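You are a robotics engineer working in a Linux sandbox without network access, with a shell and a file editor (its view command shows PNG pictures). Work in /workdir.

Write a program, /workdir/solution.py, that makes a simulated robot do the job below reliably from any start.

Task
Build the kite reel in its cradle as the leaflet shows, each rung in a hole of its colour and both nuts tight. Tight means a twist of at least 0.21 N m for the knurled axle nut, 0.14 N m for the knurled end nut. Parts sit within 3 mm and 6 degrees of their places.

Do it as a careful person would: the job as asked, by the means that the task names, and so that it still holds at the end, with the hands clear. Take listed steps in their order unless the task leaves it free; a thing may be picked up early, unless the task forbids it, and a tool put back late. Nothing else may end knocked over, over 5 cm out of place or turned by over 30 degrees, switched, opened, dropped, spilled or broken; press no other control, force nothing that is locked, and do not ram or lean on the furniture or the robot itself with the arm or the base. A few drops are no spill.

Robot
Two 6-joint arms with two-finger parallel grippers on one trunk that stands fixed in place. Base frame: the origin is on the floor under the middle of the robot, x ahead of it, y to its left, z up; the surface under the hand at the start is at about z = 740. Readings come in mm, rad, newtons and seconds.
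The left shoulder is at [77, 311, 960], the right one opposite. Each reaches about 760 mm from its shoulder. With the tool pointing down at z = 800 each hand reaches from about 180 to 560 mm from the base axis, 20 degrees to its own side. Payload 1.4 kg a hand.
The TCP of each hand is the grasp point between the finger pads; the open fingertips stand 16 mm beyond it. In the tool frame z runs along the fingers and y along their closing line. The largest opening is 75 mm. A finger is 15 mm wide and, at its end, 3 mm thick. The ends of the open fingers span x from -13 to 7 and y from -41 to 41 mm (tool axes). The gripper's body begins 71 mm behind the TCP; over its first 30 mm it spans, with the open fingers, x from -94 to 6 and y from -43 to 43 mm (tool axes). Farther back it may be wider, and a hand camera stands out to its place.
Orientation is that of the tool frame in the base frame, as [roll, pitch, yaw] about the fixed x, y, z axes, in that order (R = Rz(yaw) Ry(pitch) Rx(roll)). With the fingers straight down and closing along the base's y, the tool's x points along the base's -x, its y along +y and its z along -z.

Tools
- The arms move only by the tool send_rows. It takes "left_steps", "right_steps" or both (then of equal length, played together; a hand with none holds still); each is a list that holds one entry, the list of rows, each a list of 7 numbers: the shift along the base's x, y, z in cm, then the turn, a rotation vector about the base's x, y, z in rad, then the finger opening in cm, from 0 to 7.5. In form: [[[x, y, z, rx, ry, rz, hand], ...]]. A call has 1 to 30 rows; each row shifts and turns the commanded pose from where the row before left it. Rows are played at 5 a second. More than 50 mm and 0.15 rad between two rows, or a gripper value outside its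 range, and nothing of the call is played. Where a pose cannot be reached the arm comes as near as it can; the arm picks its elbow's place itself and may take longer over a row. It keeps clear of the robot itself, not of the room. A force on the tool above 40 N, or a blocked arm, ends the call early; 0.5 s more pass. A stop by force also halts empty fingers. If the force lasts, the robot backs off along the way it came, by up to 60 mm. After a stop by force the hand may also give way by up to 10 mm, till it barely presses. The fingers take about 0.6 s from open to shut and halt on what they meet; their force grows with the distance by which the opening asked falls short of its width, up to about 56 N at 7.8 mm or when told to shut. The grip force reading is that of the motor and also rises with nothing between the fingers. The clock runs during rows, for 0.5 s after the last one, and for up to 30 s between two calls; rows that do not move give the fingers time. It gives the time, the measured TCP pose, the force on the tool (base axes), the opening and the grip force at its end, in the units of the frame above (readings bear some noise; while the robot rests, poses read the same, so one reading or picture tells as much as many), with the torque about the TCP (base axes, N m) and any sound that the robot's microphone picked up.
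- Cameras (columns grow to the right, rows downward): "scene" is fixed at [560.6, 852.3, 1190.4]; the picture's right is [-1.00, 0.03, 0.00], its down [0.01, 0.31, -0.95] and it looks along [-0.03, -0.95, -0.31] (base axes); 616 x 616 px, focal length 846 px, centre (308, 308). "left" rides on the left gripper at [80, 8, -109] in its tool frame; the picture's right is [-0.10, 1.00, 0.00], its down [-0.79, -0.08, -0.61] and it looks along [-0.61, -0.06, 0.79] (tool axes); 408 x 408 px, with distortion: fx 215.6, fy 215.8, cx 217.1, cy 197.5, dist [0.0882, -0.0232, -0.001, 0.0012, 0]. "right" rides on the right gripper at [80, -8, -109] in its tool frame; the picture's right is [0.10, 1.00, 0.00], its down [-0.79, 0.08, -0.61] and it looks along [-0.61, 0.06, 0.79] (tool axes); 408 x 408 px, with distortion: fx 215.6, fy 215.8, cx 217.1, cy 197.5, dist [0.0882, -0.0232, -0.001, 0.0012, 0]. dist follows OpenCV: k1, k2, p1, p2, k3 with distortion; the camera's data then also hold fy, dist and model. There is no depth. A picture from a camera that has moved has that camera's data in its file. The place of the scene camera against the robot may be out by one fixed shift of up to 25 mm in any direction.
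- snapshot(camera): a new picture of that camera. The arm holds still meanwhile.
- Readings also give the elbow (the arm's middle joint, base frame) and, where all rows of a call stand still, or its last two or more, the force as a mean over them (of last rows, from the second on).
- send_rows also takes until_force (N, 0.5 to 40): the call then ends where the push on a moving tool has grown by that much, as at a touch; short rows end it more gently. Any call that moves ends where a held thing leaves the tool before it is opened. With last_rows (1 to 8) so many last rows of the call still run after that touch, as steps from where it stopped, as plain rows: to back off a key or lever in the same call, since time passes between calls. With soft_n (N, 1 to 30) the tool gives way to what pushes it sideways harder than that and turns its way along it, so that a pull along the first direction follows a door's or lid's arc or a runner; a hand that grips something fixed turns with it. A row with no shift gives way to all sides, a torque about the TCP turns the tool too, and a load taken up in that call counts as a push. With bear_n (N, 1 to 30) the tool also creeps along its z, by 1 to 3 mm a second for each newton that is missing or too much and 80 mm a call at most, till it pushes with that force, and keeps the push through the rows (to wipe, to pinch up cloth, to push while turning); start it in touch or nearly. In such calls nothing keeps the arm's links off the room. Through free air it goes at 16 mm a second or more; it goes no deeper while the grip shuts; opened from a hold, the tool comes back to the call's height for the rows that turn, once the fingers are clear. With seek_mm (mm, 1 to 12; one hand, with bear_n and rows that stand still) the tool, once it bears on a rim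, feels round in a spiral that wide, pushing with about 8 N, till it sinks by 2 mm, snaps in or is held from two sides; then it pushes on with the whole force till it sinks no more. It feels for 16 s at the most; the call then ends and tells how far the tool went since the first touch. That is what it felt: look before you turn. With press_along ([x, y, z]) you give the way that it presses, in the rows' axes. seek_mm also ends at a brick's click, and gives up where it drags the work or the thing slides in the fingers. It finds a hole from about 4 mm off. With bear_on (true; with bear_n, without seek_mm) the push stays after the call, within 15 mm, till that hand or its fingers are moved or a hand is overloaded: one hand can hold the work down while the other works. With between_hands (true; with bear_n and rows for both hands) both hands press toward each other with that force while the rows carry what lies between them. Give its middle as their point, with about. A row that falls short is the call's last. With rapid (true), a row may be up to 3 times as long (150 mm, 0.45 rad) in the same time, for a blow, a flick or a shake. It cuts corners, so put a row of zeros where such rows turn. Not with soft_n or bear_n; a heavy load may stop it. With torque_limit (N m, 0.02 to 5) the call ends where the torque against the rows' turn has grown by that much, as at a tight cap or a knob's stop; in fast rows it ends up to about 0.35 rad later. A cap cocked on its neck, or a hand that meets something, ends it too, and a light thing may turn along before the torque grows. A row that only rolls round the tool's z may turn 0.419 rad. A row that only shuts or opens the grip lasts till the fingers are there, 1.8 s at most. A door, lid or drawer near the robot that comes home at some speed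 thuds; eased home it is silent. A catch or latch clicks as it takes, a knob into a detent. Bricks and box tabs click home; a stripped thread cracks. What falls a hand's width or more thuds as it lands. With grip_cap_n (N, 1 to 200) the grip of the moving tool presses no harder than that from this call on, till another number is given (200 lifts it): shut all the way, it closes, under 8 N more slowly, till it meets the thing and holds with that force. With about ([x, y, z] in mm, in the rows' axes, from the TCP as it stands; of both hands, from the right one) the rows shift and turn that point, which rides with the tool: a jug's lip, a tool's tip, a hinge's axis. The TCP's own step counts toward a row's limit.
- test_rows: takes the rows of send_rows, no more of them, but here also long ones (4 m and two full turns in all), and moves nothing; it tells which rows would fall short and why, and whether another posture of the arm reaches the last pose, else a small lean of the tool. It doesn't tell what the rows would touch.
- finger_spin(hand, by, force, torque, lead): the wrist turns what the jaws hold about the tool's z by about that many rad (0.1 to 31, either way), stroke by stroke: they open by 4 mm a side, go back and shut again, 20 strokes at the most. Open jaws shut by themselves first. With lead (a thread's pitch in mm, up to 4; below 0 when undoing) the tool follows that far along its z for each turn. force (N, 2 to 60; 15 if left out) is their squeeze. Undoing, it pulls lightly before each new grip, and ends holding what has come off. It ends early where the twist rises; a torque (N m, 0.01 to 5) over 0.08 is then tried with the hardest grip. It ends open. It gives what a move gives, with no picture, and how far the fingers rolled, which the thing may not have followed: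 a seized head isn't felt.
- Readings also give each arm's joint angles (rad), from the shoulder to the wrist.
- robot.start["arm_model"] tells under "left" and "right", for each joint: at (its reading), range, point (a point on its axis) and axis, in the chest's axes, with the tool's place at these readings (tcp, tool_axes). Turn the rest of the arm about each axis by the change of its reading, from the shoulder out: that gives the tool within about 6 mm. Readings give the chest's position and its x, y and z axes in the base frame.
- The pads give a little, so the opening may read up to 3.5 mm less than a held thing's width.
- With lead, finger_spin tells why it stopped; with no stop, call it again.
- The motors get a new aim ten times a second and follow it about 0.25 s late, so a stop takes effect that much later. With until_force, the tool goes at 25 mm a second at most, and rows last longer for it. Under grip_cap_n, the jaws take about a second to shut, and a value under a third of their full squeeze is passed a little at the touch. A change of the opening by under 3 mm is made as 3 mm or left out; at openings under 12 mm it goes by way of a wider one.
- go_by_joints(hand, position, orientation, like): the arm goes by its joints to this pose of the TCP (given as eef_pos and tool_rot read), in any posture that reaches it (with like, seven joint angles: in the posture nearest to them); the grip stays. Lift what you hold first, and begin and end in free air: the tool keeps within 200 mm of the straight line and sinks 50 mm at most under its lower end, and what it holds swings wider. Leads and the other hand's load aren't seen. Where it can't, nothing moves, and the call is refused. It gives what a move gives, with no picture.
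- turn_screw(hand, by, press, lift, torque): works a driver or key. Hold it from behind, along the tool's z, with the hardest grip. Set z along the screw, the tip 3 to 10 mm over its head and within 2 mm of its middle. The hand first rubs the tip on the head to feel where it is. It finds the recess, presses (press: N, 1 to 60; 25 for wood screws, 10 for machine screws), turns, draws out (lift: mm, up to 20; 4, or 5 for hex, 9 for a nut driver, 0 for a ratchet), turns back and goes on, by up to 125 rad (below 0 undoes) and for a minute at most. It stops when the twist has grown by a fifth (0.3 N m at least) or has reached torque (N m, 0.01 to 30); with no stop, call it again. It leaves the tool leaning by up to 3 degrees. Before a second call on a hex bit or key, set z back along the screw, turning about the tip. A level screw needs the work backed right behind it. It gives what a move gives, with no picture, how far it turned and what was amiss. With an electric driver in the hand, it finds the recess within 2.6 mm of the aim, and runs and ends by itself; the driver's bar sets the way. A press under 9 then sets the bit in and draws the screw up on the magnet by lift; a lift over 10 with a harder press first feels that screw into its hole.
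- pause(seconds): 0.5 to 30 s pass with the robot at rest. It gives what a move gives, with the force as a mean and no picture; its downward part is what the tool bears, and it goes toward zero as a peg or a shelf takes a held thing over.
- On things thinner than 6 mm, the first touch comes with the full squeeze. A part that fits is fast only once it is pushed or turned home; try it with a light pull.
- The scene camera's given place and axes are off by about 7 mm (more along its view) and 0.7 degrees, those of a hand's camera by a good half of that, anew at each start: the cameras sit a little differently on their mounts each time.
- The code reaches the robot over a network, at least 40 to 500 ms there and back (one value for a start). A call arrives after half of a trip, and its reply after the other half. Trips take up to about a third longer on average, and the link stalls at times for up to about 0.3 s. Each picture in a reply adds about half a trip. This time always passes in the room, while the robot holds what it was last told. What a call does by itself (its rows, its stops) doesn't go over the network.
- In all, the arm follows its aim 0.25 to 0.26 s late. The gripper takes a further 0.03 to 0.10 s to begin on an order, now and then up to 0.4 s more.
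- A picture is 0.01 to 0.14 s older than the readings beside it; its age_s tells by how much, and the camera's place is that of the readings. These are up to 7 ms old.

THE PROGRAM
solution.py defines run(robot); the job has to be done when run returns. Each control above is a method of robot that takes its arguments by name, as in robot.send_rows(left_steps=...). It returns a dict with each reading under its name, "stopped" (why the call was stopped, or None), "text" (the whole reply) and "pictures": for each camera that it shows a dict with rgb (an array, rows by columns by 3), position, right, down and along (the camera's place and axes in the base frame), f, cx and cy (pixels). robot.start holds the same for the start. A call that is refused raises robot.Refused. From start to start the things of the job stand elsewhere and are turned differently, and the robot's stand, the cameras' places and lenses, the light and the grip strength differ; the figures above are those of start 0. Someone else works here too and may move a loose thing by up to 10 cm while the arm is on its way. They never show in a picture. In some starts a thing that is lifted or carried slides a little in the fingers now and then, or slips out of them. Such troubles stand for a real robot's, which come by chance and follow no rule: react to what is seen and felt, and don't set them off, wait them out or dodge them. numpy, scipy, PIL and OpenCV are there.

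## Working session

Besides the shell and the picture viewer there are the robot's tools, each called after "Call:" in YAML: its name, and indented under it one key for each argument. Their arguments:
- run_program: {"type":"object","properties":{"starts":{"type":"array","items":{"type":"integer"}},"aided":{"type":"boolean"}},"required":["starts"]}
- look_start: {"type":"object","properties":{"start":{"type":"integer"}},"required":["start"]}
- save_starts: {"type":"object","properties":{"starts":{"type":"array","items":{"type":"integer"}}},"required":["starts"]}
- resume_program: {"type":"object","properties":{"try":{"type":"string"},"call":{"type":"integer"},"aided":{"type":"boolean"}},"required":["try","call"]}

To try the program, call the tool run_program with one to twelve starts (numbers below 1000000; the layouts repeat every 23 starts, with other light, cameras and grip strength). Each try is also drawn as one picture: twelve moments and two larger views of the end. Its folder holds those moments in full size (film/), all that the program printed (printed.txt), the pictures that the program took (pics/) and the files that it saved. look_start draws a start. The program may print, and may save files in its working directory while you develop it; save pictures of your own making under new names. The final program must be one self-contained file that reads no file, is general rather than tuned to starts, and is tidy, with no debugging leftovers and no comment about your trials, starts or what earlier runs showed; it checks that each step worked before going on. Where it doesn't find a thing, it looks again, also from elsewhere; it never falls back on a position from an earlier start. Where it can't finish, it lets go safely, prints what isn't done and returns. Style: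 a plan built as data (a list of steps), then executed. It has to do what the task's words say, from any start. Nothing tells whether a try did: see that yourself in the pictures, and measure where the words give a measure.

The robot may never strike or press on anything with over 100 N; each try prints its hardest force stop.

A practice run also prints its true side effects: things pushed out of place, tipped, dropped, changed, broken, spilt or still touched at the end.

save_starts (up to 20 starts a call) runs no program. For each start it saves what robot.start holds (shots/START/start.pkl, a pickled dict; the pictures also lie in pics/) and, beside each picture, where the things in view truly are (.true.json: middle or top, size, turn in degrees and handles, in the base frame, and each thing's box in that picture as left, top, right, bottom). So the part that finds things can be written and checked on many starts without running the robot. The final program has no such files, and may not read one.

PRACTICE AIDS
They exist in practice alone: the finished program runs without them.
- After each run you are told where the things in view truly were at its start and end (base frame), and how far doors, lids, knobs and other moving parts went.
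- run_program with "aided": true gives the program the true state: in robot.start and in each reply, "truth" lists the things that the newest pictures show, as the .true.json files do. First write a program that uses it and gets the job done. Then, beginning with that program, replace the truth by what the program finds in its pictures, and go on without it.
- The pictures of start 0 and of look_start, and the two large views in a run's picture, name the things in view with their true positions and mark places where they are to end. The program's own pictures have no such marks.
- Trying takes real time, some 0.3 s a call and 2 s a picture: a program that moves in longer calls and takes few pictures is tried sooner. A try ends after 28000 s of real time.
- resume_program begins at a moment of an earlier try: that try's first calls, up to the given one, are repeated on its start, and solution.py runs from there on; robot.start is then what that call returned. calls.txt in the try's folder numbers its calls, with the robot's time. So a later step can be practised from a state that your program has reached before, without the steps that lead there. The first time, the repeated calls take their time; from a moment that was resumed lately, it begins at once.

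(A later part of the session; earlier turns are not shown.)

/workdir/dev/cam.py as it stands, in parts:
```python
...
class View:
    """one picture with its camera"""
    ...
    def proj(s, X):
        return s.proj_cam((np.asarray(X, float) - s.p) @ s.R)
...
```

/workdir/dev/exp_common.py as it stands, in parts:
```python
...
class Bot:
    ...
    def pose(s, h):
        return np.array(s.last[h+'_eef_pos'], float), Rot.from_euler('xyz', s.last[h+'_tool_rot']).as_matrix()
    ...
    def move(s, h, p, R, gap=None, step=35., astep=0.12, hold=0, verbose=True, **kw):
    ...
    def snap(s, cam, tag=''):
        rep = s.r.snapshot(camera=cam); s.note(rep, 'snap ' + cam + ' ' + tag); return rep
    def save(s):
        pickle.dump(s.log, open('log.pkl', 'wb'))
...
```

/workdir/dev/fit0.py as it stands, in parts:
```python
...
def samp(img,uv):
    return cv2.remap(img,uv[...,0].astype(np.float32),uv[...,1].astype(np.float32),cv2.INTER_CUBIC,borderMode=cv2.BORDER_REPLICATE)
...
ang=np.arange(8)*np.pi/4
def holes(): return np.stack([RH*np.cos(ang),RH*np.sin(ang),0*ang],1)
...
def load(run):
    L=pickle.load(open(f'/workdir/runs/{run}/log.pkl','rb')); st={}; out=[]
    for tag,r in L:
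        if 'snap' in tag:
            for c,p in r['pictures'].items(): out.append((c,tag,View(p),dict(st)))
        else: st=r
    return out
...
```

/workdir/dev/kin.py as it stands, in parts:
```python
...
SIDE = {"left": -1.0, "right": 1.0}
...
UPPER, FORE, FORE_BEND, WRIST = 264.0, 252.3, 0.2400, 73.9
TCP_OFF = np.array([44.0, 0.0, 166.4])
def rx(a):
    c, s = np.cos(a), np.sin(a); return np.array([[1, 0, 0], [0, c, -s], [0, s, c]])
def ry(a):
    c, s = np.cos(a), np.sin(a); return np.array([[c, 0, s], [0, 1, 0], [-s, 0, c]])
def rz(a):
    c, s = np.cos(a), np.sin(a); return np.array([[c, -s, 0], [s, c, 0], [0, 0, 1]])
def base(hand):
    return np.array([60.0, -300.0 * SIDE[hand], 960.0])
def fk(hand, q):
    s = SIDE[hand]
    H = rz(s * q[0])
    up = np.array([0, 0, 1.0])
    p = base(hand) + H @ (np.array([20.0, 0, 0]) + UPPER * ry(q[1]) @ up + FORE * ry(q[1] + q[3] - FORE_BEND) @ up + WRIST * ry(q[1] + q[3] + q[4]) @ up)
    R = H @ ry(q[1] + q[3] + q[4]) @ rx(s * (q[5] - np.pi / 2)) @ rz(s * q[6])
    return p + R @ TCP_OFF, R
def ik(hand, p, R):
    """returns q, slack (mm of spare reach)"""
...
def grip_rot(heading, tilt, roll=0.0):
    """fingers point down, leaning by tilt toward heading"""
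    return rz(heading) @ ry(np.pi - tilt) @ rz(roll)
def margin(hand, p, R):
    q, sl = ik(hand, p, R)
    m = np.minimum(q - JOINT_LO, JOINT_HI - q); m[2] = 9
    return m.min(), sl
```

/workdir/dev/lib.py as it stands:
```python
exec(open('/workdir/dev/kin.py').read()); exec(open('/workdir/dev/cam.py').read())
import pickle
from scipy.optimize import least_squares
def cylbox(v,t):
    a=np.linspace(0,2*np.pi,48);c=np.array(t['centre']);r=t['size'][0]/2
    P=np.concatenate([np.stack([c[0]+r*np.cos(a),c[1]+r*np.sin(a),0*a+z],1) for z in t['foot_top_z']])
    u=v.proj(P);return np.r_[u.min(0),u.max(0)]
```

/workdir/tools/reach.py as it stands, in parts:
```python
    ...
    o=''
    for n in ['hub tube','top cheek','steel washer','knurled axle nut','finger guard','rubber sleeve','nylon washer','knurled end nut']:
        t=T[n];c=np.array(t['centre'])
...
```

View /tmp/a.png

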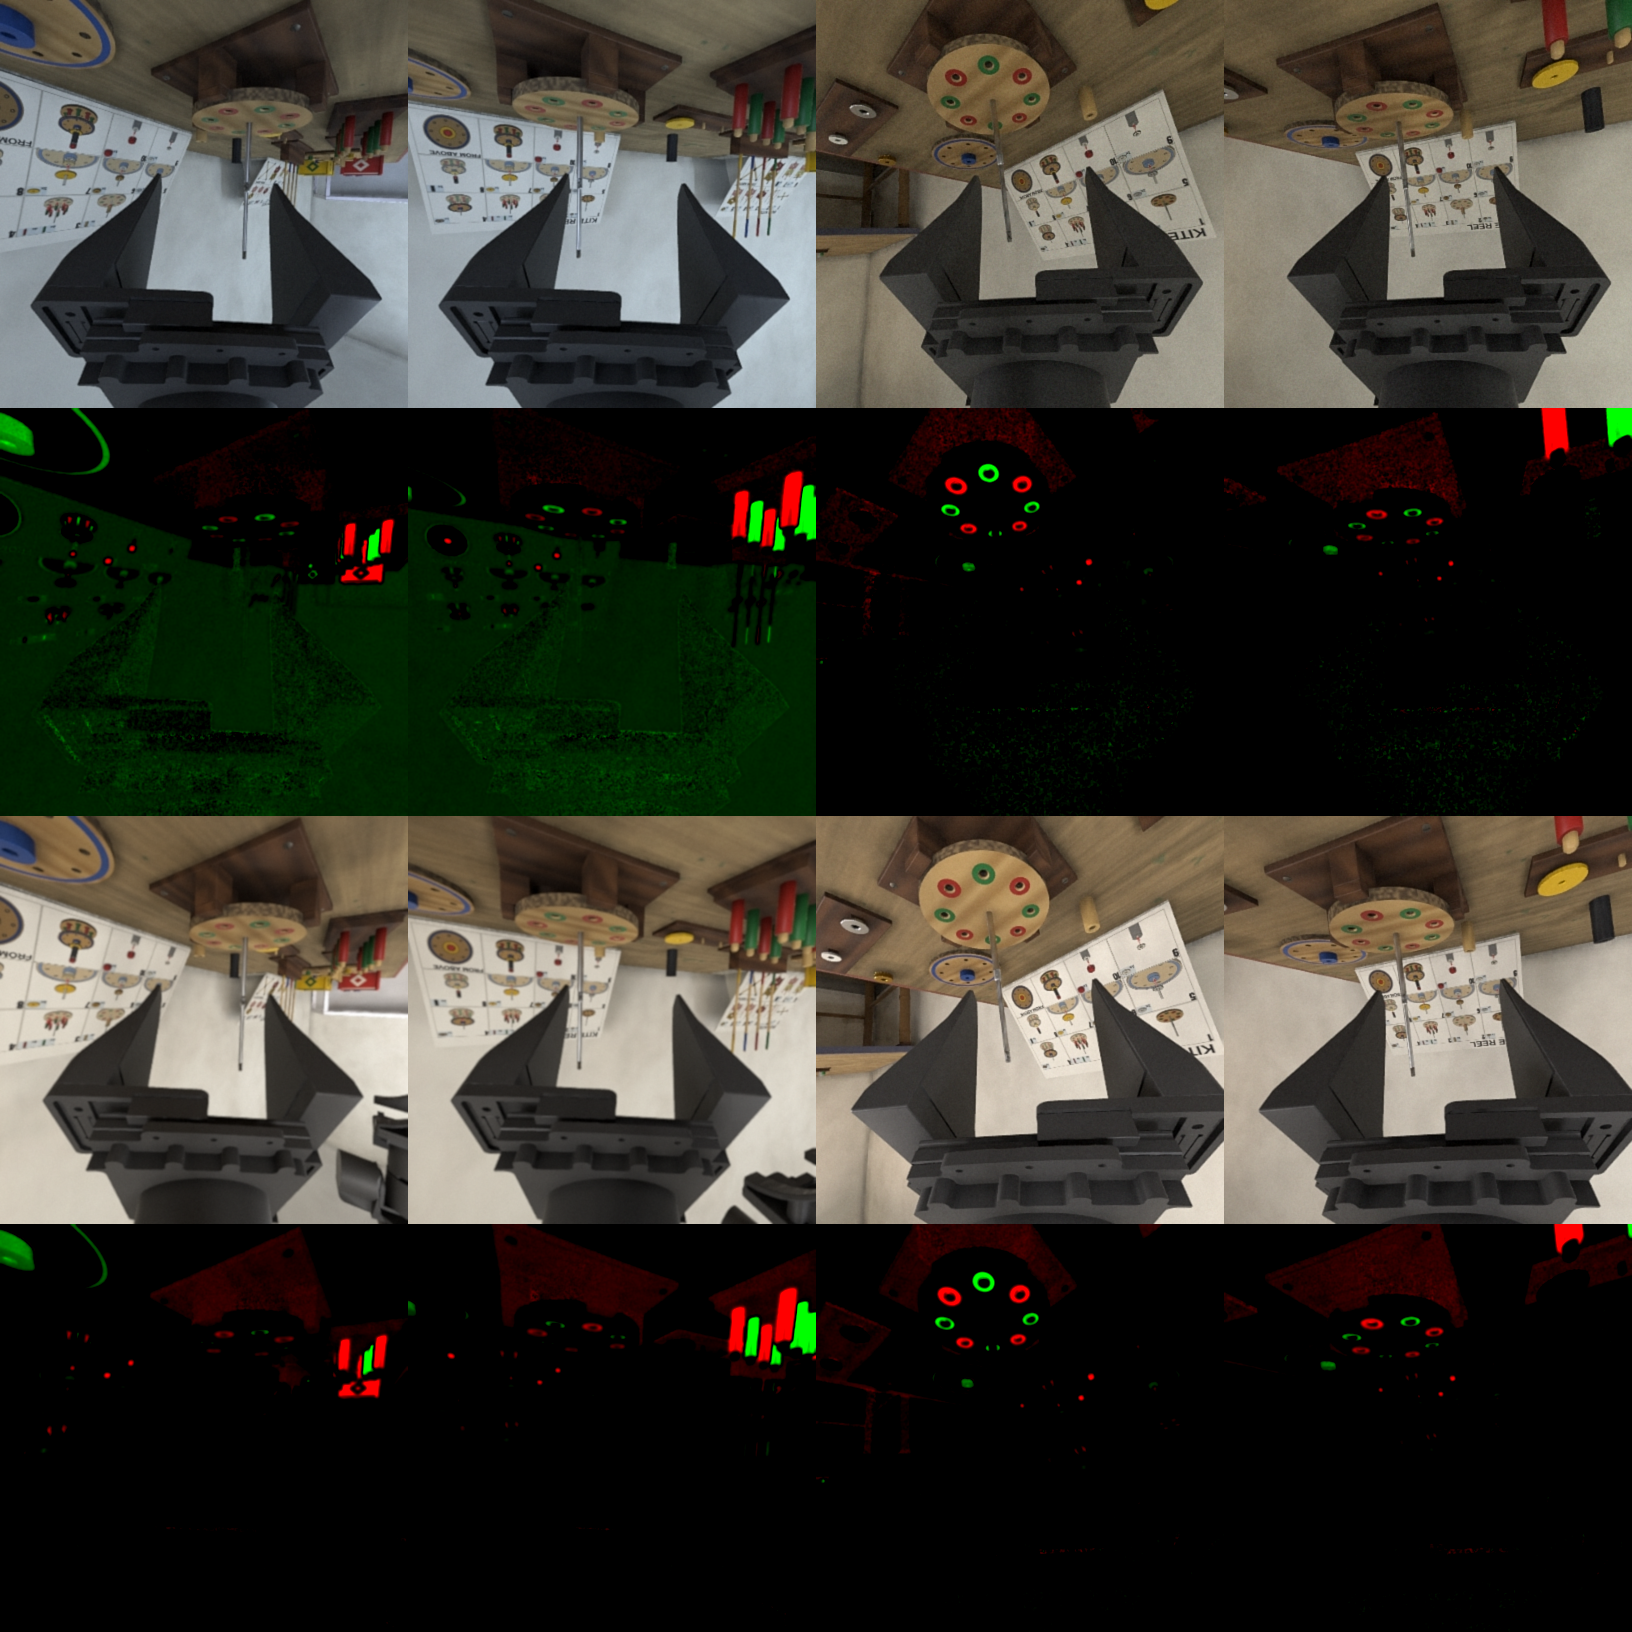

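```bash
cd /workdir; cat > dev/fit1.py <<'E'
exec(open('/workdir/dev/lib.py').read())
import sys
def frames(hand,q):
    s=SIDE[hand]; H=rz(s*q[0]); up=np.array([0,0,1.]); b=base(hand)
    p2=b+H@[20.,0,0]; p4=p2+UPPER*H@ry(q[1])@up; p5=p4+FORE*H@ry(q[1]+q[3]-FORE_BEND)@up
    R5=H@ry(q[1]+q[3]+q[4]); p6=p5+WRIST*R5@up; R=R5@rx(s*(q[5]-np.pi/2))@rz(s*q[6])
    P=np.array([b,p2,p2,p4,p5,p6,p6]); y=H[:,1]
    A=np.array([s*up,y,0*y,y,y,s*R5[:,0],s*R[:,2]])
    return P,A,p6+R@TCP_OFF,R
def torque(hand,q):
    P,A,t,R=frames(hand,q)
    ms=[(1,1.47,(P[1]+P[3])/2),(3,0.98,(P[3]+P[4])/2),(4,0.47,(P[4]+P[5])/2),(5,0.4,P[5]),(6,0.6,P[5]+R@[3,0,75])]
    tau=np.zeros(7)
    for j,m,c in ms:
        for i in range(j+1): tau[i]+=A[i]@np.cross((c-P[i])/1000,[0,0,-9.81*m])
    return tau
for run in ('005_start7','005_start30'):
  D=pickle.load(open(f'/tmp/{run}.pkl','rb'))
  for hand in ('right','left'):
    d=[x for x in D if x[0]==hand and x[5]['rms']<0.2]
    Q=[];M=[]
    for c,tag,p,R,st,r in d:
        Rt=Rot.from_euler('xyz',st[hand+'_tool_rot']).as_matrix(); pt=np.array(st[hand+'_eef_pos'])
        M.append((Rt.T@(p-pt),Rt.T@R))
    pm=np.mean([m[0] for m in M],0); Rm=Rot.from_matrix([m[1] for m in M]).mean().as_matrix()
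    for c,tag,p,R,st,r in d:
        Rt=R@Rm.T; Q.append(ik(hand,p-Rt@pm,Rt)[0])
    TAU=np.array([torque(hand,q) for q in Q])
    y0=d[0][5]['yaw']
    for mode in (0,1,2):
      def f(x,show=False):
        out=[]
        for q,tau,(c,tag,p,R,st,r) in zip(Q,TAU,d):
            pt,Rt=fk(hand,q+x[:7]+(mode>0)*x[18:25]*tau+(mode>1)*x[25:32]*np.tanh(tau/0.03))
            pc=pt+Rt@(pm+x[7:10]); Rc=Rt@Rot.from_rotvec(x[10:13]).as_matrix()@Rm
            e1=pc+Rc@r['t']*(1+x[17])-(np.array([580,35,800])+x[13:16]); e2=np.degrees(Rot.from_matrix(Rc@r['R']@rz(-y0-x[16])).as_rotvec())
            out.append(np.r_[e1,e2])
        out=np.array(out)
        if show: return out
        return np.r_[(out/[.4,.4,.4,.08,.08,.08]).ravel(),x[:7]/0.03,x[7:10]/4,x[10:13]/0.01,x[18:25]/0.03,x[25:32]/0.02]
      s=least_squares(f,np.zeros(32),loss='soft_l1',f_scale=2); x=s.x; sd=np.sqrt(np.diag(np.linalg.inv(s.jac.T@s.jac)))
      print(run,hand,len(d),'mode',mode,'rms',f(x,True).std(0).round(2)); 
      print('   dq',np.degrees(x[:7]).round(2),'cam',x[7:10].round(1),np.degrees(x[10:13]).round(2),'disc',x[13:16].round(1),round(np.degrees(y0+x[16]),1),'scale',x[17].round(4),sd[17].round(4))
      if mode: print('   k',np.degrees(x[18:25]).round(2),'bl',np.degrees(x[25:32]).round(2))
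print(TAU.min(0).round(2),TAU.max(0).round(2))
E
python3 dev/fit1.py
```

```text
005_start7 right 24 mode 0 rms [0.42 0.59 0.44 0.07 0.05 0.13]
   dq [-0.14  0.32  0.   -0.19 -0.87  0.28  3.96] cam [2.  0.5 2.6] [-0.2   0.22  0.27] disc [-3.2 15.2 -6.8] -0.3 scale 0.033 0.002
005_start7 right 24 mode 1 rms [0.39 0.61 0.43 0.07 0.05 0.1 ]
   dq [-0.2   0.54 -0.   -0.92 -1.    0.29  3.95] cam [2.5 0.4 4.5] [-0.22  0.04  0.27] disc [-1.9 15.4 -9.5] -0.4 scale 0.034 0.0022
   k [-0.   -0.01 -0.    0.12  0.22  1.03 -0.01] bl [0. 0. 0. 0. 0. 0. 0.]
005_start7 right 24 mode 2 rms [0.38 0.61 0.43 0.06 0.04 0.09]
   dq [-0.21  0.33 -0.   -0.65 -0.66  0.29  3.95] cam [2.4 0.4 4.2] [-0.22  0.04  0.27] disc [-2.  15.2 -9. ] -0.4 scale 0.0344 0.0023
   k [-0.   -0.   -0.    0.13  0.22  0.68  0.  ] bl [-0.    0.15  0.   -0.29 -0.29  0.05  0.  ]
005_start7 left 25 mode 0 rms [0.51 0.84 0.64 0.11 0.05 0.16]
   dq [-0.34 -0.36 -0.    0.09  4.11  0.64 -0.85] cam [ 2.3  1.1 -7.8] [ 0.17 -0.09  0.05] disc [-25.7  18.6  -0.5] 0.1 scale 0.0394 0.0028
005_start7 left 25 mode 1 rms [0.49 0.82 0.63 0.12 0.06 0.12]
   dq [-0.25 -0.46  0.    0.17  3.89  0.64 -0.8 ] cam [ 3.   1.1 -5.7] [ 0.12 -0.28  0.05] disc [-25.7  18.   -2.9] 0.0 scale 0.0396 0.0031
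   k [-0.    0.01  0.    0.    0.38  1.11 -0.87] bl [0. 0. 0. 0. 0. 0. 0.]
005_start7 left 25 mode 2 rms [0.46 0.81 0.63 0.09 0.07 0.12]
   dq [-0.28 -0.33 -0.    0.15  2.88  0.64 -0.78] cam [ 2.8  1.2 -6.1] [ 0.1  -0.22  0.04] disc [-25.3  18.2  -2. ] 0.1 scale 0.0403 0.0031
   k [ 0.    0.01  0.   -0.02  0.36  1.36 -0.07] bl [ 0.   -0.15 -0.    0.07  1.09 -0.06 -1.13]
005_start30 right 23 mode 0 rms [0.48 0.49 0.41 0.07 0.06 0.16]
   dq [-0.06  0.29  0.   -0.04 -0.88  0.3   4.04] cam [ 3.4  2.  -4.7] [-0.16  0.27  0.2 ] disc [-3.8 16.8 -7.6] -180.3 scale 0.0311 0.0019
005_start30 right 23 mode 1 rms [0.49 0.49 0.41 0.06 0.06 0.14]
   dq [-0.04  0.29  0.   -0.2  -0.92  0.31  4.03] cam [ 3.9  2.1 -3.2] [-0.18  0.09  0.2 ] disc [-3.7 17.2 -9.5] -180.2 scale 0.0318 0.0022
   k [ 0.   -0.   -0.    0.05  0.13  1.05  0.08] bl [0. 0. 0. 0. 0. 0. 0.]
005_start30 right 23 mode 2 rms [0.46 0.5  0.43 0.06 0.05 0.13]
   dq [-0.1   0.1  -0.   -0.11 -0.6   0.32  4.04] cam [ 3.7  2.1 -3.4] [-0.16  0.09  0.19] disc [-3.7 16.6 -8.8] -180.3 scale 0.0321 0.0022
   k [-0.    0.   -0.    0.04  0.14  0.31  0.01] bl [ 0.    0.04  0.   -0.05 -0.26  0.11  0.12]
005_start30 left 23 mode 0 rms [0.46 0.87 0.55 0.09 0.05 0.15]
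   dq [-0.4  -0.29  0.    0.15  3.97  0.49 -1.5 ] cam [-6.2 -0.2  2.5] [0.12 0.08 0.15] disc [-24.2  20.2  -1. ] -179.9 scale 0.0415 0.0028
005_start30 left 23 mode 1 rms [0.45 0.87 0.56 0.08 0.05 0.1 ]
   dq [-0.49 -0.24 -0.    0.28  3.78  0.49 -1.44] cam [-5.4 -0.3  5. ] [ 0.07 -0.16  0.15] disc [-23.3  20.9  -4.1] -179.8 scale 0.0422 0.0032
   k [ 0.   -0.    0.   -0.01  0.33  1.43 -0.1 ] bl [0. 0. 0. 0. 0. 0. 0.]
005_start30 left 23 mode 2 rms [0.45 0.87 0.56 0.08 0.05 0.1 ]
   dq [-0.49 -0.18 -0.    0.21  2.76  0.49 -1.44] cam [-5.5 -0.3  4.9] [ 0.07 -0.16  0.15] disc [-23.3  20.9  -3.8] -179.8 scale 0.0424 0.0032
   k [ 0.    0.    0.   -0.02  0.34  1.34 -0.01] bl [ 0.   -0.08 -0.    0.09  1.05  0.01 -0.17]
[ 0.    6.95  0.    5.12  0.61 -0.21 -0.  ] [0.   9.78 0.   5.66 0.95 0.2  0.  ]
```

```bash
cd /workdir; cat > dev/truecradle.py <<'E'
import sys; __name__='x'
exec(open('/workdir/dev/fit0.py').read())
import json
RH,RR=52.,11.2
def find_disc(v):
    f=cv2.GaussianBlur(v.rgb.astype(np.float32),(0,0),0.6)+8; a=np.log(f[...,0]/f[...,1])
    xs=np.arange(380,760,2.);ys=np.arange(-220,220,2.);X,Y=np.meshgrid(xs,ys)
    W=samp(a,v.proj(np.stack([X,Y,0*X+797],-1)))
    g=np.arange(-36,37)*2.;gx,gy=np.meshgrid(g,g);best=(0,)
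    for yaw in np.radians(np.arange(0,90,5)):
        T=np.zeros_like(gx,np.float32)
        for k in range(8):
            d=np.hypot(gx-RH*np.cos(yaw+ang[k]),gy-RH*np.sin(yaw+ang[k]));T+=(1-2*(k%2))*((d<11)&(d>5))
        r=cv2.matchTemplate(W,T,cv2.TM_CCOEFF_NORMED);_,m,_,l=cv2.minMaxLoc(r)
        if m>best[0]:best=(m,np.array([xs[l[0]+36],ys[l[1]+36],797]),yaw)
    return best,a
def refine(v,a,c,yaw):
    x=np.r_[c,yaw,RR]; t=np.linspace(0,2*np.pi,24,endpoint=False);U=np.stack([np.cos(t),np.sin(t),0*t],1);Tn=np.stack([-np.sin(t),np.cos(t),0*t],1)
    sg=np.repeat(1-2*(np.arange(8)%2),24)
    def pts(x,e=0): return v.proj((x[:3]+(holes()@rz(x[3]).T)[:,None]+x[4]*U[None]+e*Tn[None]).reshape(-1,3))
    for reach in (3,2,1.5,1.5):
        u=pts(x);d=pts(x,.1)-u;n=np.stack([d[:,1],-d[:,0]],1);n/=np.linalg.norm(n,axis=1,keepdims=True)
        n*=np.sign(((u-np.repeat(u.reshape(8,24,2).mean(1),24,0))*n).sum(1))[:,None]
        tt=np.arange(-reach,reach+.01,.25);P=lambda o:samp(a,u[:,None]+(tt+o)[None,:,None]*n[:,None])
        g=(P(-.7)-P(.7))*sg[:,None];i=g.argmax(1);ok=(g.max(1)>0.04)&(i>0)&(i<len(tt)-1);E=u+n*tt[i][:,None]
        s=least_squares(lambda x:((pts(x)-E)*n).sum(1)[ok],x,loss='cauchy',f_scale=.4);x=s.x
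    return x,ok.sum()
out={}
for s in range(40):
    d=pickle.load(open(f'/workdir/shots/{s}/start.pkl','rb'));v=View(d['pictures']['scene'])
    T=[t for t in json.load(open(f'/workdir/shots/{s}/pics/000_scene.true.json'))['things'] if t['tilt']==0 and t['name']!='top cheek' and 'rung' not in t['name']]
    TR=[t for t in json.load(open(f'/workdir/shots/{s}/pics/000_scene.true.json'))['things'] if 'rung' in t['name'] or t['name']=='top cheek']
    p0,R0=v.p.copy(),v.R.copy()
    def f(x):
        v.p=p0+x[:3];v.R=Rot.from_rotvec(x[3:6]).as_matrix()@R0
        return np.r_[np.concatenate([cylbox(v,t)-np.array(t['box'])+x[6]*np.array([-1,-1,1,1]) for t in T]),np.concatenate([(cylbox(v,t)-np.array(t['box'])+x[6]*np.array([-1,-1,1,1]))[[0,2]] for t in TR]),x[:3]/14,x[3:6]/0.025]
    r=least_squares(f,np.zeros(7),loss='cauchy',f_scale=0.7);res=f(r.x)
    (m,c,yaw),a=find_disc(v);x,n=refine(v,a,c,yaw)
    print(s,s%23,'cam',r.x[:3].round(0),np.degrees(r.x[3:6]).round(1),round(np.median(abs(res)),2),'m %.2f'%m,x[:3].round(1),round(np.degrees(x[3]),1),round(x[4],1),n,'rL %d rR %d'%(np.hypot(x[0]-60,x[1]-300),np.hypot(x[0]-60,x[1]+300)))
    out[s]=x
pickle.dump(out,open('/workdir/dev/truecradle.pkl','wb'))
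E
python3 dev/truecradle.py | sort -n -k2
```

```text
0 0 cam [  5.  10. -11.] [-0.5  0.3 -0.5] 0.34 m 0.81 [509.7 -85.1 792.8] 45.0 10.5 187 rL 592 rR 498
23 0 cam [16. -7.  1.] [-0.1  0.3 -0.4] 0.26 m 0.87 [509.9 -82.2 794.4] 45.0 10.7 187 rL 590 rR 499
1 1 cam [12. -9. -1.] [-0.3  0.2 -0. ] 0.24 m 0.83 [6.208e+02 4.000e-01 7.931e+02] 0.2 10.5 192 rL 635 rR 636
24 1 cam [ -4.  -9. -11.] [ 0.2 -0.5 -0.4] 0.26 m 0.83 [ 6.211e+02 -5.000e-01  7.926e+02] 0.1 10.5 192 rL 636 rR 636
2 2 cam [-29. -18.   3.] [-0.1 -0.5  0.2] 0.25 m 0.85 [ 618.7 -101.3  794. ] 0.1 10.7 192 rL 687 rR 593
25 2 cam [-11.  -7.  -0.] [ 0.8 -0.2 -0.5] 0.34 m 0.81 [ 618.5 -101.1  793.7] 0.1 10.6 192 rL 687 rR 592
26 3 cam [-8. 21. -2.] [-0.2 -0.   0. ] 0.42 m 0.79 [571.4  -1.4 792.3] -0.0 10.8 183 rL 593 rR 592
3 3 cam [5. 1. 4.] [-0.1 -1.1 -0.3] 0.33 m 0.79 [568.8  -1.5 794.6] 0.0 10.4 187 rL 591 rR 589
27 4 cam [  2.  30. -14.] [ 0.1 -0.3 -0.6] 0.22 m 0.73 [570.6  50.1 793.1] 0.0 10.5 187 rL 568 rR 619
4 4 cam [ -9. -19.   2.] [-0.2  0.2 -0.3] 0.19 m 0.80 [571.1  49.  792.3] 0.1 10.5 190 rL 569 rR 618
28 5 cam [-9. 13. -3.] [ 0.2 -0.3 -0.1] 0.3 m 0.77 [570.3 -48.7 793.1] -0.0 10.6 191 rL 618 rR 568
5 5 cam [-22. -12.  -6.] [-1.2 -0.1 -0.1] 0.34 m 0.83 [569.2 -50.  793.9] 0.4 10.6 192 rL 617 rR 567
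29 6 cam [11. -2.  3.] [ 0.1 -0.   0.7] 0.33 m 0.41 [ 567.5 -152.3  794.7] 0.1 10.5 188 rL 679 rR 528
6 6 cam [-15.  10.  -2.] [ 1.   0.5 -0.2] 0.3 m 0.37 [ 569.6 -149.4  793.3] 0.1 10.9 186 rL 679 rR 531
30 7 cam [ -9. -22.  -5.] [ 0.2 -0.7  0.4] 0.49 m 0.80 [569.6  50.4 792.9] 0.3 10.4 192 rL 567 rR 618
7 7 cam [-9. 14. -6.] [-1.  -0.6  0.9] 0.33 m 0.79 [569.6  51.  792.5] 0.1 10.6 189 rL 567 rR 618
31 8 cam [ 0. -7.  0.] [-0.7 -0.3 -0.5] 0.25 m 0.81 [569.9  50.8 793.4] 0.1 10.5 179 rL 567 rR 618
8 8 cam [-19.   2.   2.] [-0.2 -0.6 -0.6] 0.32 m 0.82 [569.1  50.1 793. ] 0.2 10.7 192 rL 567 rR 617
32 9 cam [-18.   9.  -3.] [ 0.5 -0.1  0.5] 0.26 m 0.74 [570.3 -48.4 792.5] -0.0 10.2 189 rL 617 rR 568
9 9 cam [-13. -16.  -1.] [ 0.2 -0.2 -0.5] 0.37 m 0.82 [569.6 -48.8 792.9] -0.0 10.5 191 rL 617 rR 568
10 10 cam [-20.  -5.  -2.] [ 0.2  0.  -0.2] 0.33 m 0.81 [ 6.190e+02 -5.000e-01  7.935e+02] 0.3 10.5 190 rL 634 rR 634
33 10 cam [-18.   4.  -5.] [-0.6 -1.3  0.1] 0.35 m 0.82 [ 6.193e+02 -2.000e-01  7.931e+02] 0.3 10.5 191 rL 634 rR 634
11 11 cam [ 1. -2. -9.] [ 0.5  0.  -0.4] 0.28 m 0.77 [619.1  49.1 794. ] -0.3 10.5 189 rL 612 rR 659
34 11 cam [  4. -19.   0.] [ 0.  -0.2  0.3] 0.28 m 0.83 [618.9  49.7 793.7] -0.1 10.4 192 rL 612 rR 659
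12 12 cam [-8. 19. -4.] [ 0.1 -0.7  0.6] 0.27 m 0.78 [569.3  -0.  793.2] 0.0 10.5 192 rL 591 rR 591
35 12 cam [ 10.  21. -10.] [ 0.9 -0.5 -0.1] 0.47 m 0.82 [568.   -1.8 793.9] -0.1 10.4 192 rL 590 rR 589
13 13 cam [-14.  -2.  -5.] [0.6 0.3 0. ] 0.25 m 0.37 [581.9 -17.5 786.2] -0.2 11.2 130 rL 610 rR 593
36 13 cam [-27.  -2. -10.] [0.8 0.1 0.4] 0.31 m 0.79 [5.690e+02 4.000e-01 7.929e+02] 0.3 10.7 188 rL 590 rR 591
14 14 cam [ -5. -19.  -4.] [0.8 0.2 0.9] 0.24 m 0.71 [6.198e+02 4.000e-01 7.930e+02] 0.1 11.1 182 rL 634 rR 635
37 14 cam [19. -8.  2.] [ 0.  -0.5 -0.2] 0.28 m 0.69 [619.6   0.9 792.7] 0.2 10.7 178 rL 634 rR 635
15 15 cam [ 1. 14. -5.] [-0.1  0.1 -0.1] 0.21 m 0.73 [622.6  -2.2 791.8] -0.0 10.6 183 rL 638 rR 636
38 15 cam [ 16. -14.  -4.] [-0.4 -0.7 -0.1] 0.25 m 0.81 [617.8  -2.9 795.9] 0.2 10.7 191 rL 634 rR 632
16 16 cam [-5. -9. -7.] [-0.4 -0.1  0.3] 0.35 m 0.85 [569.1  49.1 794. ] 0.2 10.7 192 rL 567 rR 617
39 16 cam [ -9. -19.  -2.] [0.4 0.1 0.3] 0.24 m 0.87 [568.7  49.4 793.8] 0.2 10.8 187 rL 567 rR 617
17 17 cam [16.  2. -9.] [-0.1  0.9 -0.7] 0.26 m 0.82 [620.6 -99.9 792.9] 0.2 10.6 192 rL 688 rR 595
18 18 cam [-9. 10. -2.] [-0.1  0.4 -0.6] 0.36 m 0.83 [ 619.3 -100.4  793.9] 0.1 10.4 189 rL 687 rR 593
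19 19 cam [-21.   2.  -8.] [-0.1  0.5 -0.3] 0.29 m 0.85 [ 5.708e+02 -2.000e-01  7.927e+02] 0.1 10.6 192 rL 592 rR 592
20 20 cam [ 3. -9.  2.] [-0.4 -0.1  0.2] 0.29 m 0.78 [6.193e+02 7.000e-01 7.936e+02] 0.3 10.3 190 rL 634 rR 634
21 21 cam [-13.   8.  -3.] [-0.4 -0.6  0.1] 0.3 m 0.86 [569.3 -99.8 793.1] 0.2 10.5 189 rL 647 rR 547
22 22 cam [12. -3. -1.] [-0.  -0.7 -0.4] 0.3 m 0.76 [568.6  48.9 793.7] 0.3 10.5 186 rL 567 rR 616
```

```bash
cd /workdir; cat > dev/fit2.py <<'E'
src=open('/workdir/dev/fit1.py').read(); exec(src[:src.index("for run in")])
for run in ('005_start7','005_start30'):
  D=pickle.load(open(f'/tmp/{run}.pkl','rb'))
  for hand in ('right','left'):
    d=[x for x in D if x[0]==hand and x[5]['rms']<0.2]
    Q=[];M=[]
    for c,tag,p,R,st,r in d:
        Rt=Rot.from_euler('xyz',st[hand+'_tool_rot']).as_matrix(); pt=np.array(st[hand+'_eef_pos'])
        M.append((Rt.T@(p-pt),Rt.T@R))
    pm=np.mean([m[0] for m in M],0); Rm=Rot.from_matrix([m[1] for m in M]).mean().as_matrix()
    Q=[np.array(x[4][hand+'_joint angles']) for x in d]
    Q2=[]
    for c,tag,p,R,st,r in d:
        Rt=R@Rm.T; Q2.append(ik(hand,p-Rt@pm,Rt)[0])
    Q3=[ik(hand,np.array(x[4][hand+'_eef_pos']),Rot.from_euler('xyz',x[4][hand+'_tool_rot']).as_matrix())[0] for x in d]
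    print('mount spread',np.std([m[0] for m in M],0).round(2),'q diff',np.degrees(np.std(np.array(Q2)-Q,0)).round(2))
    TAU=np.array([torque(hand,q) for q in Q])
    y0=np.round(d[0][5]['yaw']/np.pi*2)*np.pi/2
    for mode,QQ in ((0,Q2),(1,Q2),(2,Q2),(2,Q),(2,Q3)):
      def f(x,show=False):
        out=[]
        for q,tau,(c,tag,p,R,st,r) in zip(QQ,TAU,d):
            pt,Rt=fk(hand,q+x[:7]+(mode>1)*x[18:25]*tau)
            pc=pt+Rt@(pm+x[7:10]); Rc=Rt@Rot.from_rotvec(x[10:13]).as_matrix()@Rm
            e1=pc+Rc@r['t']*(1.04+x[17])-(np.array([570,50,793])+(mode>0)*x[13:16]); e2=np.degrees(Rot.from_matrix(Rc@r['R']@rz(-y0)).as_rotvec())
            out.append(np.r_[e1,e2])
        out=np.array(out)
        if show: return out
        return np.r_[(out/[.4,.4,.4,.08,.08,.08]).ravel(),x[:7]/0.05,x[7:10]/4,x[10:13]/0.01,x[18:25]/0.03,x[13:16]/30,x[17]/0.003,x[16]]
      s=least_squares(f,np.zeros(25),loss='soft_l1',f_scale=2); x=s.x
      print(run,hand,'mode',mode,'rms',np.sqrt((f(x,True)**2).mean(0)).round(2),'dq',np.degrees(x[:7]).round(2),'cam',x[7:10].round(1),np.degrees(x[10:13]).round(2),'disc',x[13:16].round(1),'sc',x[17].round(4),np.degrees(x[18:25]).round(2) if mode>1 else '')
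E
python3 dev/fit2.py
```

```text
mount spread [0.35 0.25 0.33] q diff [0.05 0.07 0.   0.14 0.07 0.08 0.06]
005_start7 right mode 0 rms [0.74 0.69 0.73 0.07 0.05 0.13] dq [ 0.13 -0.64  0.    1.15 -1.2   0.32  4.08] cam [3.5 0.5 3.6] [-0.27  0.19  0.1 ] disc [0. 0. 0.] sc -0.0127 
005_start7 right mode 1 rms [0.42 0.59 0.44 0.08 0.05 0.13] dq [ 0.2   0.37  0.   -0.25 -0.86  0.28  4.11] cam [2.1 0.1 2.2] [-0.19  0.22  0.12] disc [4.9 3.5 0.1] sc -0.0053 
005_start7 right mode 2 rms [0.39 0.61 0.42 0.07 0.05 0.1 ] dq [ 0.17  0.77 -0.   -1.07 -1.01  0.3   4.1 ] cam [ 2.6 -0.   4.3] [-0.23  0.04  0.13] disc [ 6.5  4.1 -3.2] sc -0.004 [ 0.   -0.02 -0.    0.13  0.21  1.05 -0.01]
005_start7 right mode 2 rms [0.66 0.74 0.76 0.09 0.08 0.14] dq [ 0.24  1.37  0.   -0.98 -0.94  0.38  4.21] cam [2.3 0.8 4.4] [-0.26 -0.04  0.1 ] disc [ 6.3  5.7 -4.4] sc -0.0056 [ 0.   -0.05  0.    0.1  -0.06  1.13 -0.09]
005_start7 right mode 2 rms [0.57 0.63 0.56 0.06 0.07 0.14] dq [ 0.23  1.34  0.   -1.38 -1.09  0.37  4.18] cam [2.1 0.7 5. ] [-0.25 -0.03  0.1 ] disc [ 6.5  5.5 -4.6] sc -0.0068 [-0.   -0.05  0.    0.19  0.08  1.23 -0.14]
mount spread [0.34 0.29 0.32] q diff [0.05 0.08 0.   0.12 0.1  0.05 0.06]
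005_start7 left mode 0 rms [1.12 1.42 1.47 0.1  0.09 0.17] dq [-0.72  1.83 -0.   -2.45  4.38  0.66 -1.3 ] cam [ 2.9  2.3 -6.8] [ 0.48 -0.02 -0.04] disc [0. 0. 0.] sc 0.0228 
005_start7 left mode 1 rms [0.51 0.84 0.64 0.12 0.05 0.17] dq [-0.24 -0.36 -0.    0.07  4.13  0.64 -0.9 ] cam [ 2.3  1.  -7.9] [ 0.17 -0.09 -0.  ] disc [-16.    2.8   6.6] sc -0.0003 
005_start7 left mode 2 rms [0.49 0.82 0.63 0.12 0.07 0.12] dq [-0.21 -0.48 -0.    0.18  3.92  0.64 -0.85] cam [ 3.   1.  -5.8] [ 0.12 -0.28 -0.  ] disc [-15.9   2.6   4.4] sc -0.0001 [ 0.    0.01 -0.   -0.01  0.39  1.11 -0.88]
005_start7 left mode 2 rms [0.51 1.11 0.67 0.12 0.1  0.14] dq [-0.25 -0.69  0.    0.54  3.97  0.56 -0.92] cam [ 3.4  2.  -4.9] [ 0.05 -0.29 -0.04] disc [-16.3   4.5   4.7] sc -0.0035 [ 0.    0.01  0.   -0.06  0.47  1.07 -0.38]
005_start7 left mode 2 rms [0.45 1.11 0.64 0.11 0.08 0.14] dq [-0.18 -0.55  0.    0.59  4.07  0.59 -0.86] cam [ 3.1  1.7 -4.9] [ 0.05 -0.28 -0.03] disc [-15.5   3.3   5. ] sc -0.0014 [-0.    0.01  0.   -0.11  0.49  1.01 -0.48]
mount spread [0.32 0.59 0.27] q diff [0.06 0.08 0.   0.12 0.06 0.05 0.1 ]
005_start30 right mode 0 rms [0.79 0.66 0.76 0.06 0.06 0.16] dq [ 0.07 -0.77 -0.    1.31 -1.12  0.36  4.1 ] cam [ 4.6  1.9 -3.3] [-0.29  0.25  0.04] disc [0. 0. 0.] sc -0.0159 
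005_start30 right mode 1 rms [0.49 0.49 0.41 0.07 0.06 0.16] dq [ 0.2   0.33  0.   -0.09 -0.86  0.3   4.18] cam [ 3.5  1.7 -5.1] [-0.15  0.27  0.05] disc [ 4.7  4.3 -0.7] sc -0.0071 
005_start30 right mode 2 rms [0.49 0.49 0.41 0.06 0.06 0.14] dq [ 0.18  0.51 -0.   -0.3  -0.95  0.32  4.18] cam [ 4.1  1.7 -3.4] [-0.18  0.09  0.05] disc [ 5.5  4.6 -3.3] sc -0.0059 [-0.   -0.01  0.    0.05  0.13  1.07  0.07]
005_start30 right mode 2 rms [0.62 0.73 0.62 0.08 0.08 0.15] dq [ 0.27  1.1  -0.   -0.67 -0.76  0.35  4.21] cam [ 3.7  1.  -4.7] [-0.15  0.18  0.08] disc [ 5.9  4.8 -2.1] sc -0.0064 [ 0.   -0.04  0.    0.03  0.    0.94  0.02]
005_start30 right mode 2 rms [0.57 0.67 0.5  0.07 0.07 0.13] dq [ 0.21  0.74  0.   -0.73 -0.86  0.32  4.2 ] cam [ 3.9  1.4 -4.4] [-0.14  0.13  0.06] disc [ 5.   4.2 -2. ] sc -0.0078 [-0.   -0.02  0.    0.09  0.08  1.   -0.13]
mount spread [0.26 0.32 0.27] q diff [0.06 0.05 0.   0.08 0.07 0.05 0.05]
005_start30 left mode 0 rms [1.15 1.16 1.44 0.08 0.08 0.16] dq [-0.56  1.85  0.   -2.3   4.21  0.47 -1.81] cam [-5.7  0.5  2.7] [0.25 0.15 0.03] disc [0. 0. 0.] sc 0.0264 
005_start30 left mode 1 rms [0.46 0.87 0.55 0.09 0.05 0.15] dq [-0.3  -0.3  -0.    0.16  3.98  0.5  -1.59] cam [-6.2 -0.4  2.6] [0.13 0.08 0.06] disc [-14.7   4.4   6.1] sc 0.0008 
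005_start30 left mode 2 rms [0.46 0.87 0.56 0.08 0.05 0.1 ] dq [-0.27 -0.32 -0.    0.3   3.8   0.49 -1.53] cam [-5.5 -0.5  5.1] [ 0.08 -0.16  0.07] disc [-14.6   4.1   3.2] sc 0.001 [-0.    0.    0.   -0.    0.33  1.43 -0.09]
005_start30 left mode 2 rms [0.56 0.94 0.77 0.11 0.08 0.12] dq [-0.16  0.17  0.    0.36  3.83  0.57 -1.42] cam [-4.2 -0.9  6.1] [ 0.08 -0.14  0.09] disc [-15.1   2.9   1.8] sc -0.001 [ 0.   -0.03  0.   -0.07  0.35  1.28 -0.51]
005_start30 left mode 2 rms [0.47 0.9  0.74 0.11 0.07 0.11] dq [-0.2  -0.02 -0.    0.04  3.61  0.58 -1.45] cam [-4.2 -1.   5.7] [ 0.12 -0.1   0.09] disc [-15.5   3.4   1.4] sc -0.0001 [-0.   -0.02  0.    0.05  0.32  1.15 -0.41]
```

```bash
cd /workdir && cat >> dev/exp_common.py <<'E'
CAL7={'right':(np.radians([0.2,0.37,0,-0.25,-0.86,0.28,4.11]),-np.array([4.9,3.5,0.1])),'left':(np.radians([-0.24,-0.36,0,0.07,4.13,0.64,-0.9]),np.array([16,-2.8,-6.6]))}
def toread(h,p,R):
    dq,sh=CAL7[h]; return fk(h,ik(h,np.array(p,float)-sh,R)[0]-dq)
def totrue(h,p,R):
    dq,sh=CAL7[h]; p,R=fk(h,ik(h,p,R)[0]+dq); return p+sh,R
def tmove(b,h,p,R,**kw):
    m=margin(h,np.array(p,float)-CAL7[h][1],R)
    if m[0]<0.02 or m[1]<1: print('MARGIN',m)
    rep=b.move(h,*toread(h,p,R),verbose=False,**kw)
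    if rep['stopped']: b.cmd[h]=b.pose(h)
    return rep
def rep(b,h,tag):
    p,R=totrue(h,*b.pose(h)); r=b.last
    print(tag,p.round(1),'tilt %.1f'%np.degrees(np.arccos(-R[2,2])),'F',r[h+'_force'],'gap',r[h+'_finger_gap'],r[h+'_finger_force'],str(r['stopped'])[:70])
E
cat > dev/e3.py <<'E'
def run(robot):
    b = Bot(robot); h='right'
    tmove(b,h,[380,0,900],grip_rot(0.9,0.3))
    for a,gap in ((0,30),(20,30),(40,30),(50,30),(55,30),(60,30),(70,30)):
        R=grip_rot(1.25,np.radians(a)); xy=[425,70] if a>30 else [400,30]
        tmove(b,h,xy+[830],R,gap=gap)
        tmove(b,h,xy+[735],R,until_force=8,step=10); rep(b,h,'table %d'%a)
        if a==70: print(b.last['text']); b.snap('scene')
        tmove(b,h,xy+[830],R)
    tmove(b,h,[400,0,950],grip_rot(0.9,0.6)); tmove(b,h,[300,-200,1000],grip_rot(0.3,0.3))
    h='left'; hd=np.arctan2(-250,510)
    tmove(b,h,[400,200,1020],grip_rot(hd,0.7),gap=21)
    for a in (40,45,50,55,60):
        R=grip_rot(hd,np.radians(a))
        tmove(b,h,[570,50,1005],R)
        tmove(b,h,[570,50,825],R,until_force=8,step=10); rep(b,h,'axle %d'%a); b.snap('scene')
        if a==60: b.snap('left')
        tmove(b,h,[570,50,1005],R)
    b.save()
E
cat dev/kin.py dev/exp_common.py dev/e3.py > solution.py
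```

```text
(no output)
```

Call:
run_program:
  starts: [7]
  aided: true

```text
start 7: the program ran to its end; ended at 113 s after 47 calls; force stops 0; side effects: none; picture: runs/006_start7/film.png
truly, at the start (base frame, mm): red rung middle [454.0, 353.0, 782.0], turned -102.0 degrees; green rung middle [445.0, 312.0, 782.0], turned -102.0 degrees; red rung middle [427.0, 230.0, 782.0], turned -102.0 degrees; green rung middle [483.0, 261.0, 782.0], turned -102.0 degrees; red rung middle [492.0, 302.0, 782.0], turned -102.0 degrees; green rung middle [436.0, 271.0, 782.0], turned -102.0 degrees; red rung middle [474.0, 220.0, 782.0], turned -102.0 degrees; green rung middle [501.0, 343.0, 782.0], turned -102.0 degrees; top cheek middle [681.0, -154.0, 752.0], turned -98.0 degrees; hub tube middle [712.0, 125.0, 765.0], turned 72.0 degrees; steel washer middle [481.0, -115.0, 757.0], turned -93.0 degrees; finger guard middle [625.0, 255.0, 757.0], turned -91.0 degrees; rubber sleeve middle [758.0, 342.0, 775.0], turned -146.0 degrees; nylon washer middle [477.0, -215.0, 757.0], turned -93.0 degrees; knurled axle nut middle [561.0, -264.0, 747.0], turned -16.0 degrees; knurled end nut middle [377.0, -191.0, 749.0], turned 109.0 degrees
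truly, at the end (base frame, mm): red rung middle [454.0, 353.0, 782.0], turned -102.0 degrees; green rung middle [445.0, 312.0, 782.0], turned -102.0 degrees; red rung middle [427.0, 230.0, 782.0], turned -102.0 degrees; green rung middle [483.0, 261.0, 782.0], turned -102.0 degrees; red rung middle [492.0, 302.0, 782.0], turned -102.0 degrees; green rung middle [436.0, 271.0, 782.0], turned -102.0 degrees; red rung middle [474.0, 220.0, 782.0], turned -102.0 degrees; green rung middle [501.0, 343.0, 782.0], turned -102.0 degrees; top cheek middle [681.0, -154.0, 752.0], turned -98.0 degrees; hub tube middle [712.0, 125.0, 765.0], turned 72.0 degrees; steel washer middle [481.0, -115.0, 757.0], turned -93.0 degrees; finger guard middle [625.0, 255.0, 757.0], turned -91.0 degrees; rubber sleeve middle [758.0, 342.0, 775.0], turned -146.0 degrees; nylon washer middle [477.0, -215.0, 757.0], turned -93.0 degrees; knurled axle nut middle [561.0, -264.0, 747.0], turned -16.0 degrees; knurled end nut middle [377.0, -191.0, 749.0], turned 109.0 degrees
0, 0.7] gap 29.9 0.1 stopped in row 10 (right hand): the force on the tool changed by as mu
table 20 [401.   31.1 756.5] tilt 20.3 F [-0.8, -0.2, 0.7] gap 29.9 0.3 stopped in row 9 (right hand): the force on the tool changed by as muc
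table 40 [423.6  70.9 755.9] tilt 40.1 F [0.3, 0.1, 0.7] gap 29.9 0.1 stopped in row 9 (right hand): the force on the tool changed by as muc
table 50 [424.5  67.8 754.8] tilt 50.0 F [1.2, 0.8, 0.0] gap 29.9 0.0 stopped in row 9 (right hand): the force on the tool changed by as muc
table 55 [426.5  71.8 754.4] tilt 55.0 F [0.2, -0.6, -1.0] gap 29.9 0.1 stopped in row 9 (right hand): the force on the tool changed by as muc
table 60 [425.7  68.3 764.5] tilt 59.6 F [-0.1, 0.9, 2.7] gap 29.9 0.1 stopped in row 8 (right hand): the force on the tool changed by as muc
table 70 [423.   69.9 792.5] tilt 70.0 F [-0.2, 0.7, 2.1] gap 29.9 0.0 stopped in row 5 (right hand): the force on the tool changed by as muc
clock: 49.5
left_eef_pos: [205.7, 513.8, 997.3]
left_tool_rot: [3.135, -0.002, 3.142]
left_force: [0.8, 0.1, 0.6]
left_moment: [-0.06, 0.03, 0.0]
left_finger_gap: 75.1
left_finger_force: 0.0
left_joint angles: [-0.841, 0.049, 0.0, 1.707, 1.381, 1.578, -0.841]
left_elbow: [82.0, 324.1, 1223.9]
right_eef_pos: [429.6, 70.1, 792.0]
right_tool_rot: [-3.007, 1.209, -1.736]
right_force: [-0.2, 0.7, 2.1]
right_moment: [-0.29, 0.18, -0.05]
right_finger_gap: 29.9
right_finger_force: 0.0
right_joint angles: [0.63, 0.808, 0.0, 2.058, -0.862, 0.984, -0.302]
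right_elbow: [231.0, -175.8, 1142.0]
right joints allow a turn about the tool's z of: [2.269, -1.745]
chest position: [0.2, -0.2, 960.2]
chest axes: [[1.0, 0.0, 0.0], [0.0, 1.0, 0.0], [0.0, 0.0, 1.0]]
stopped in row 5 (right hand): the force on the tool changed by as much as was asked; the commanded pose now lies on the row's line, as far along as the tool got
axle 40 [580.1  44.1 895.6] tilt 43.2 F [-2.7, 1.3, -0.2] gap 21.2 0.0 stopped in row 14 (left hand): the force on the tool changed by as muc
axle 45 [578.5  44.5 886. ] tilt 47.9 F [-1.7, 1.0, 1.0] gap 21.2 0.0 stopped in row 15 (left hand): the force on the tool changed by as muc
axle 50 [580.6  44.7 877.2] tilt 53.4 F [1.5, -1.1, 0.2] gap 21.2 0.1 stopped in row 16 (left hand): the force on the tool changed by as muc
axle 55 [578.   46.2 858.7] tilt 57.4 F [-1.2, 0.4, -0.8] gap 21.2 0.1 stopped in row 18 (left hand): the force on the tool changed by as muc
axle 60 [570.2  49.7 826.2] tilt 59.9 F [-0.2, -1.1, 1.6] gap 21.2 0.1 None
```

```bash
cd /workdir; head -2 runs/006_start7/printed.txt | cut -c1-100; python3 - <<'E'
exec(open('/workdir/dev/lib.py').read())
TC=pickle.load(open('/workdir/dev/truecradle.pkl','rb'))
ims=[]
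for s in list(range(13))+[36]+list(range(14,23))+[29]:
    d=pickle.load(open(f'/workdir/shots/{s}/start.pkl','rb'));v=View(d['pictures']['scene'])
    g=np.arange(-110,110,1.);X,Y=np.meshgrid(g,g);c=TC[s]
    uv=v.proj(np.stack([c[0]-Y,c[1]-X,0*X+793],-1)).astype(np.float32)
    im=cv2.remap(v.rgb,uv[...,0],uv[...,1],cv2.INTER_CUBIC);cv2.putText(im,str(s),(5,20),0,.6,(255,255,0),2);ims.append(im)
cv2.imwrite('/tmp/a.png',np.vstack([np.hstack(ims[i:i+6]) for i in range(0,24,6)])[...,::-1])
E
```

```text
table 0 [398.8  29.6 755.3] tilt 0.3 F [-1.1, 0.0, 0.7] gap 29.9 0.1 stopped in row 10 (right hand):
table 20 [401.   31.1 756.5] tilt 20.3 F [-0.8, -0.2, 0.7] gap 29.9 0.3 stopped in row 9 (right hand
```

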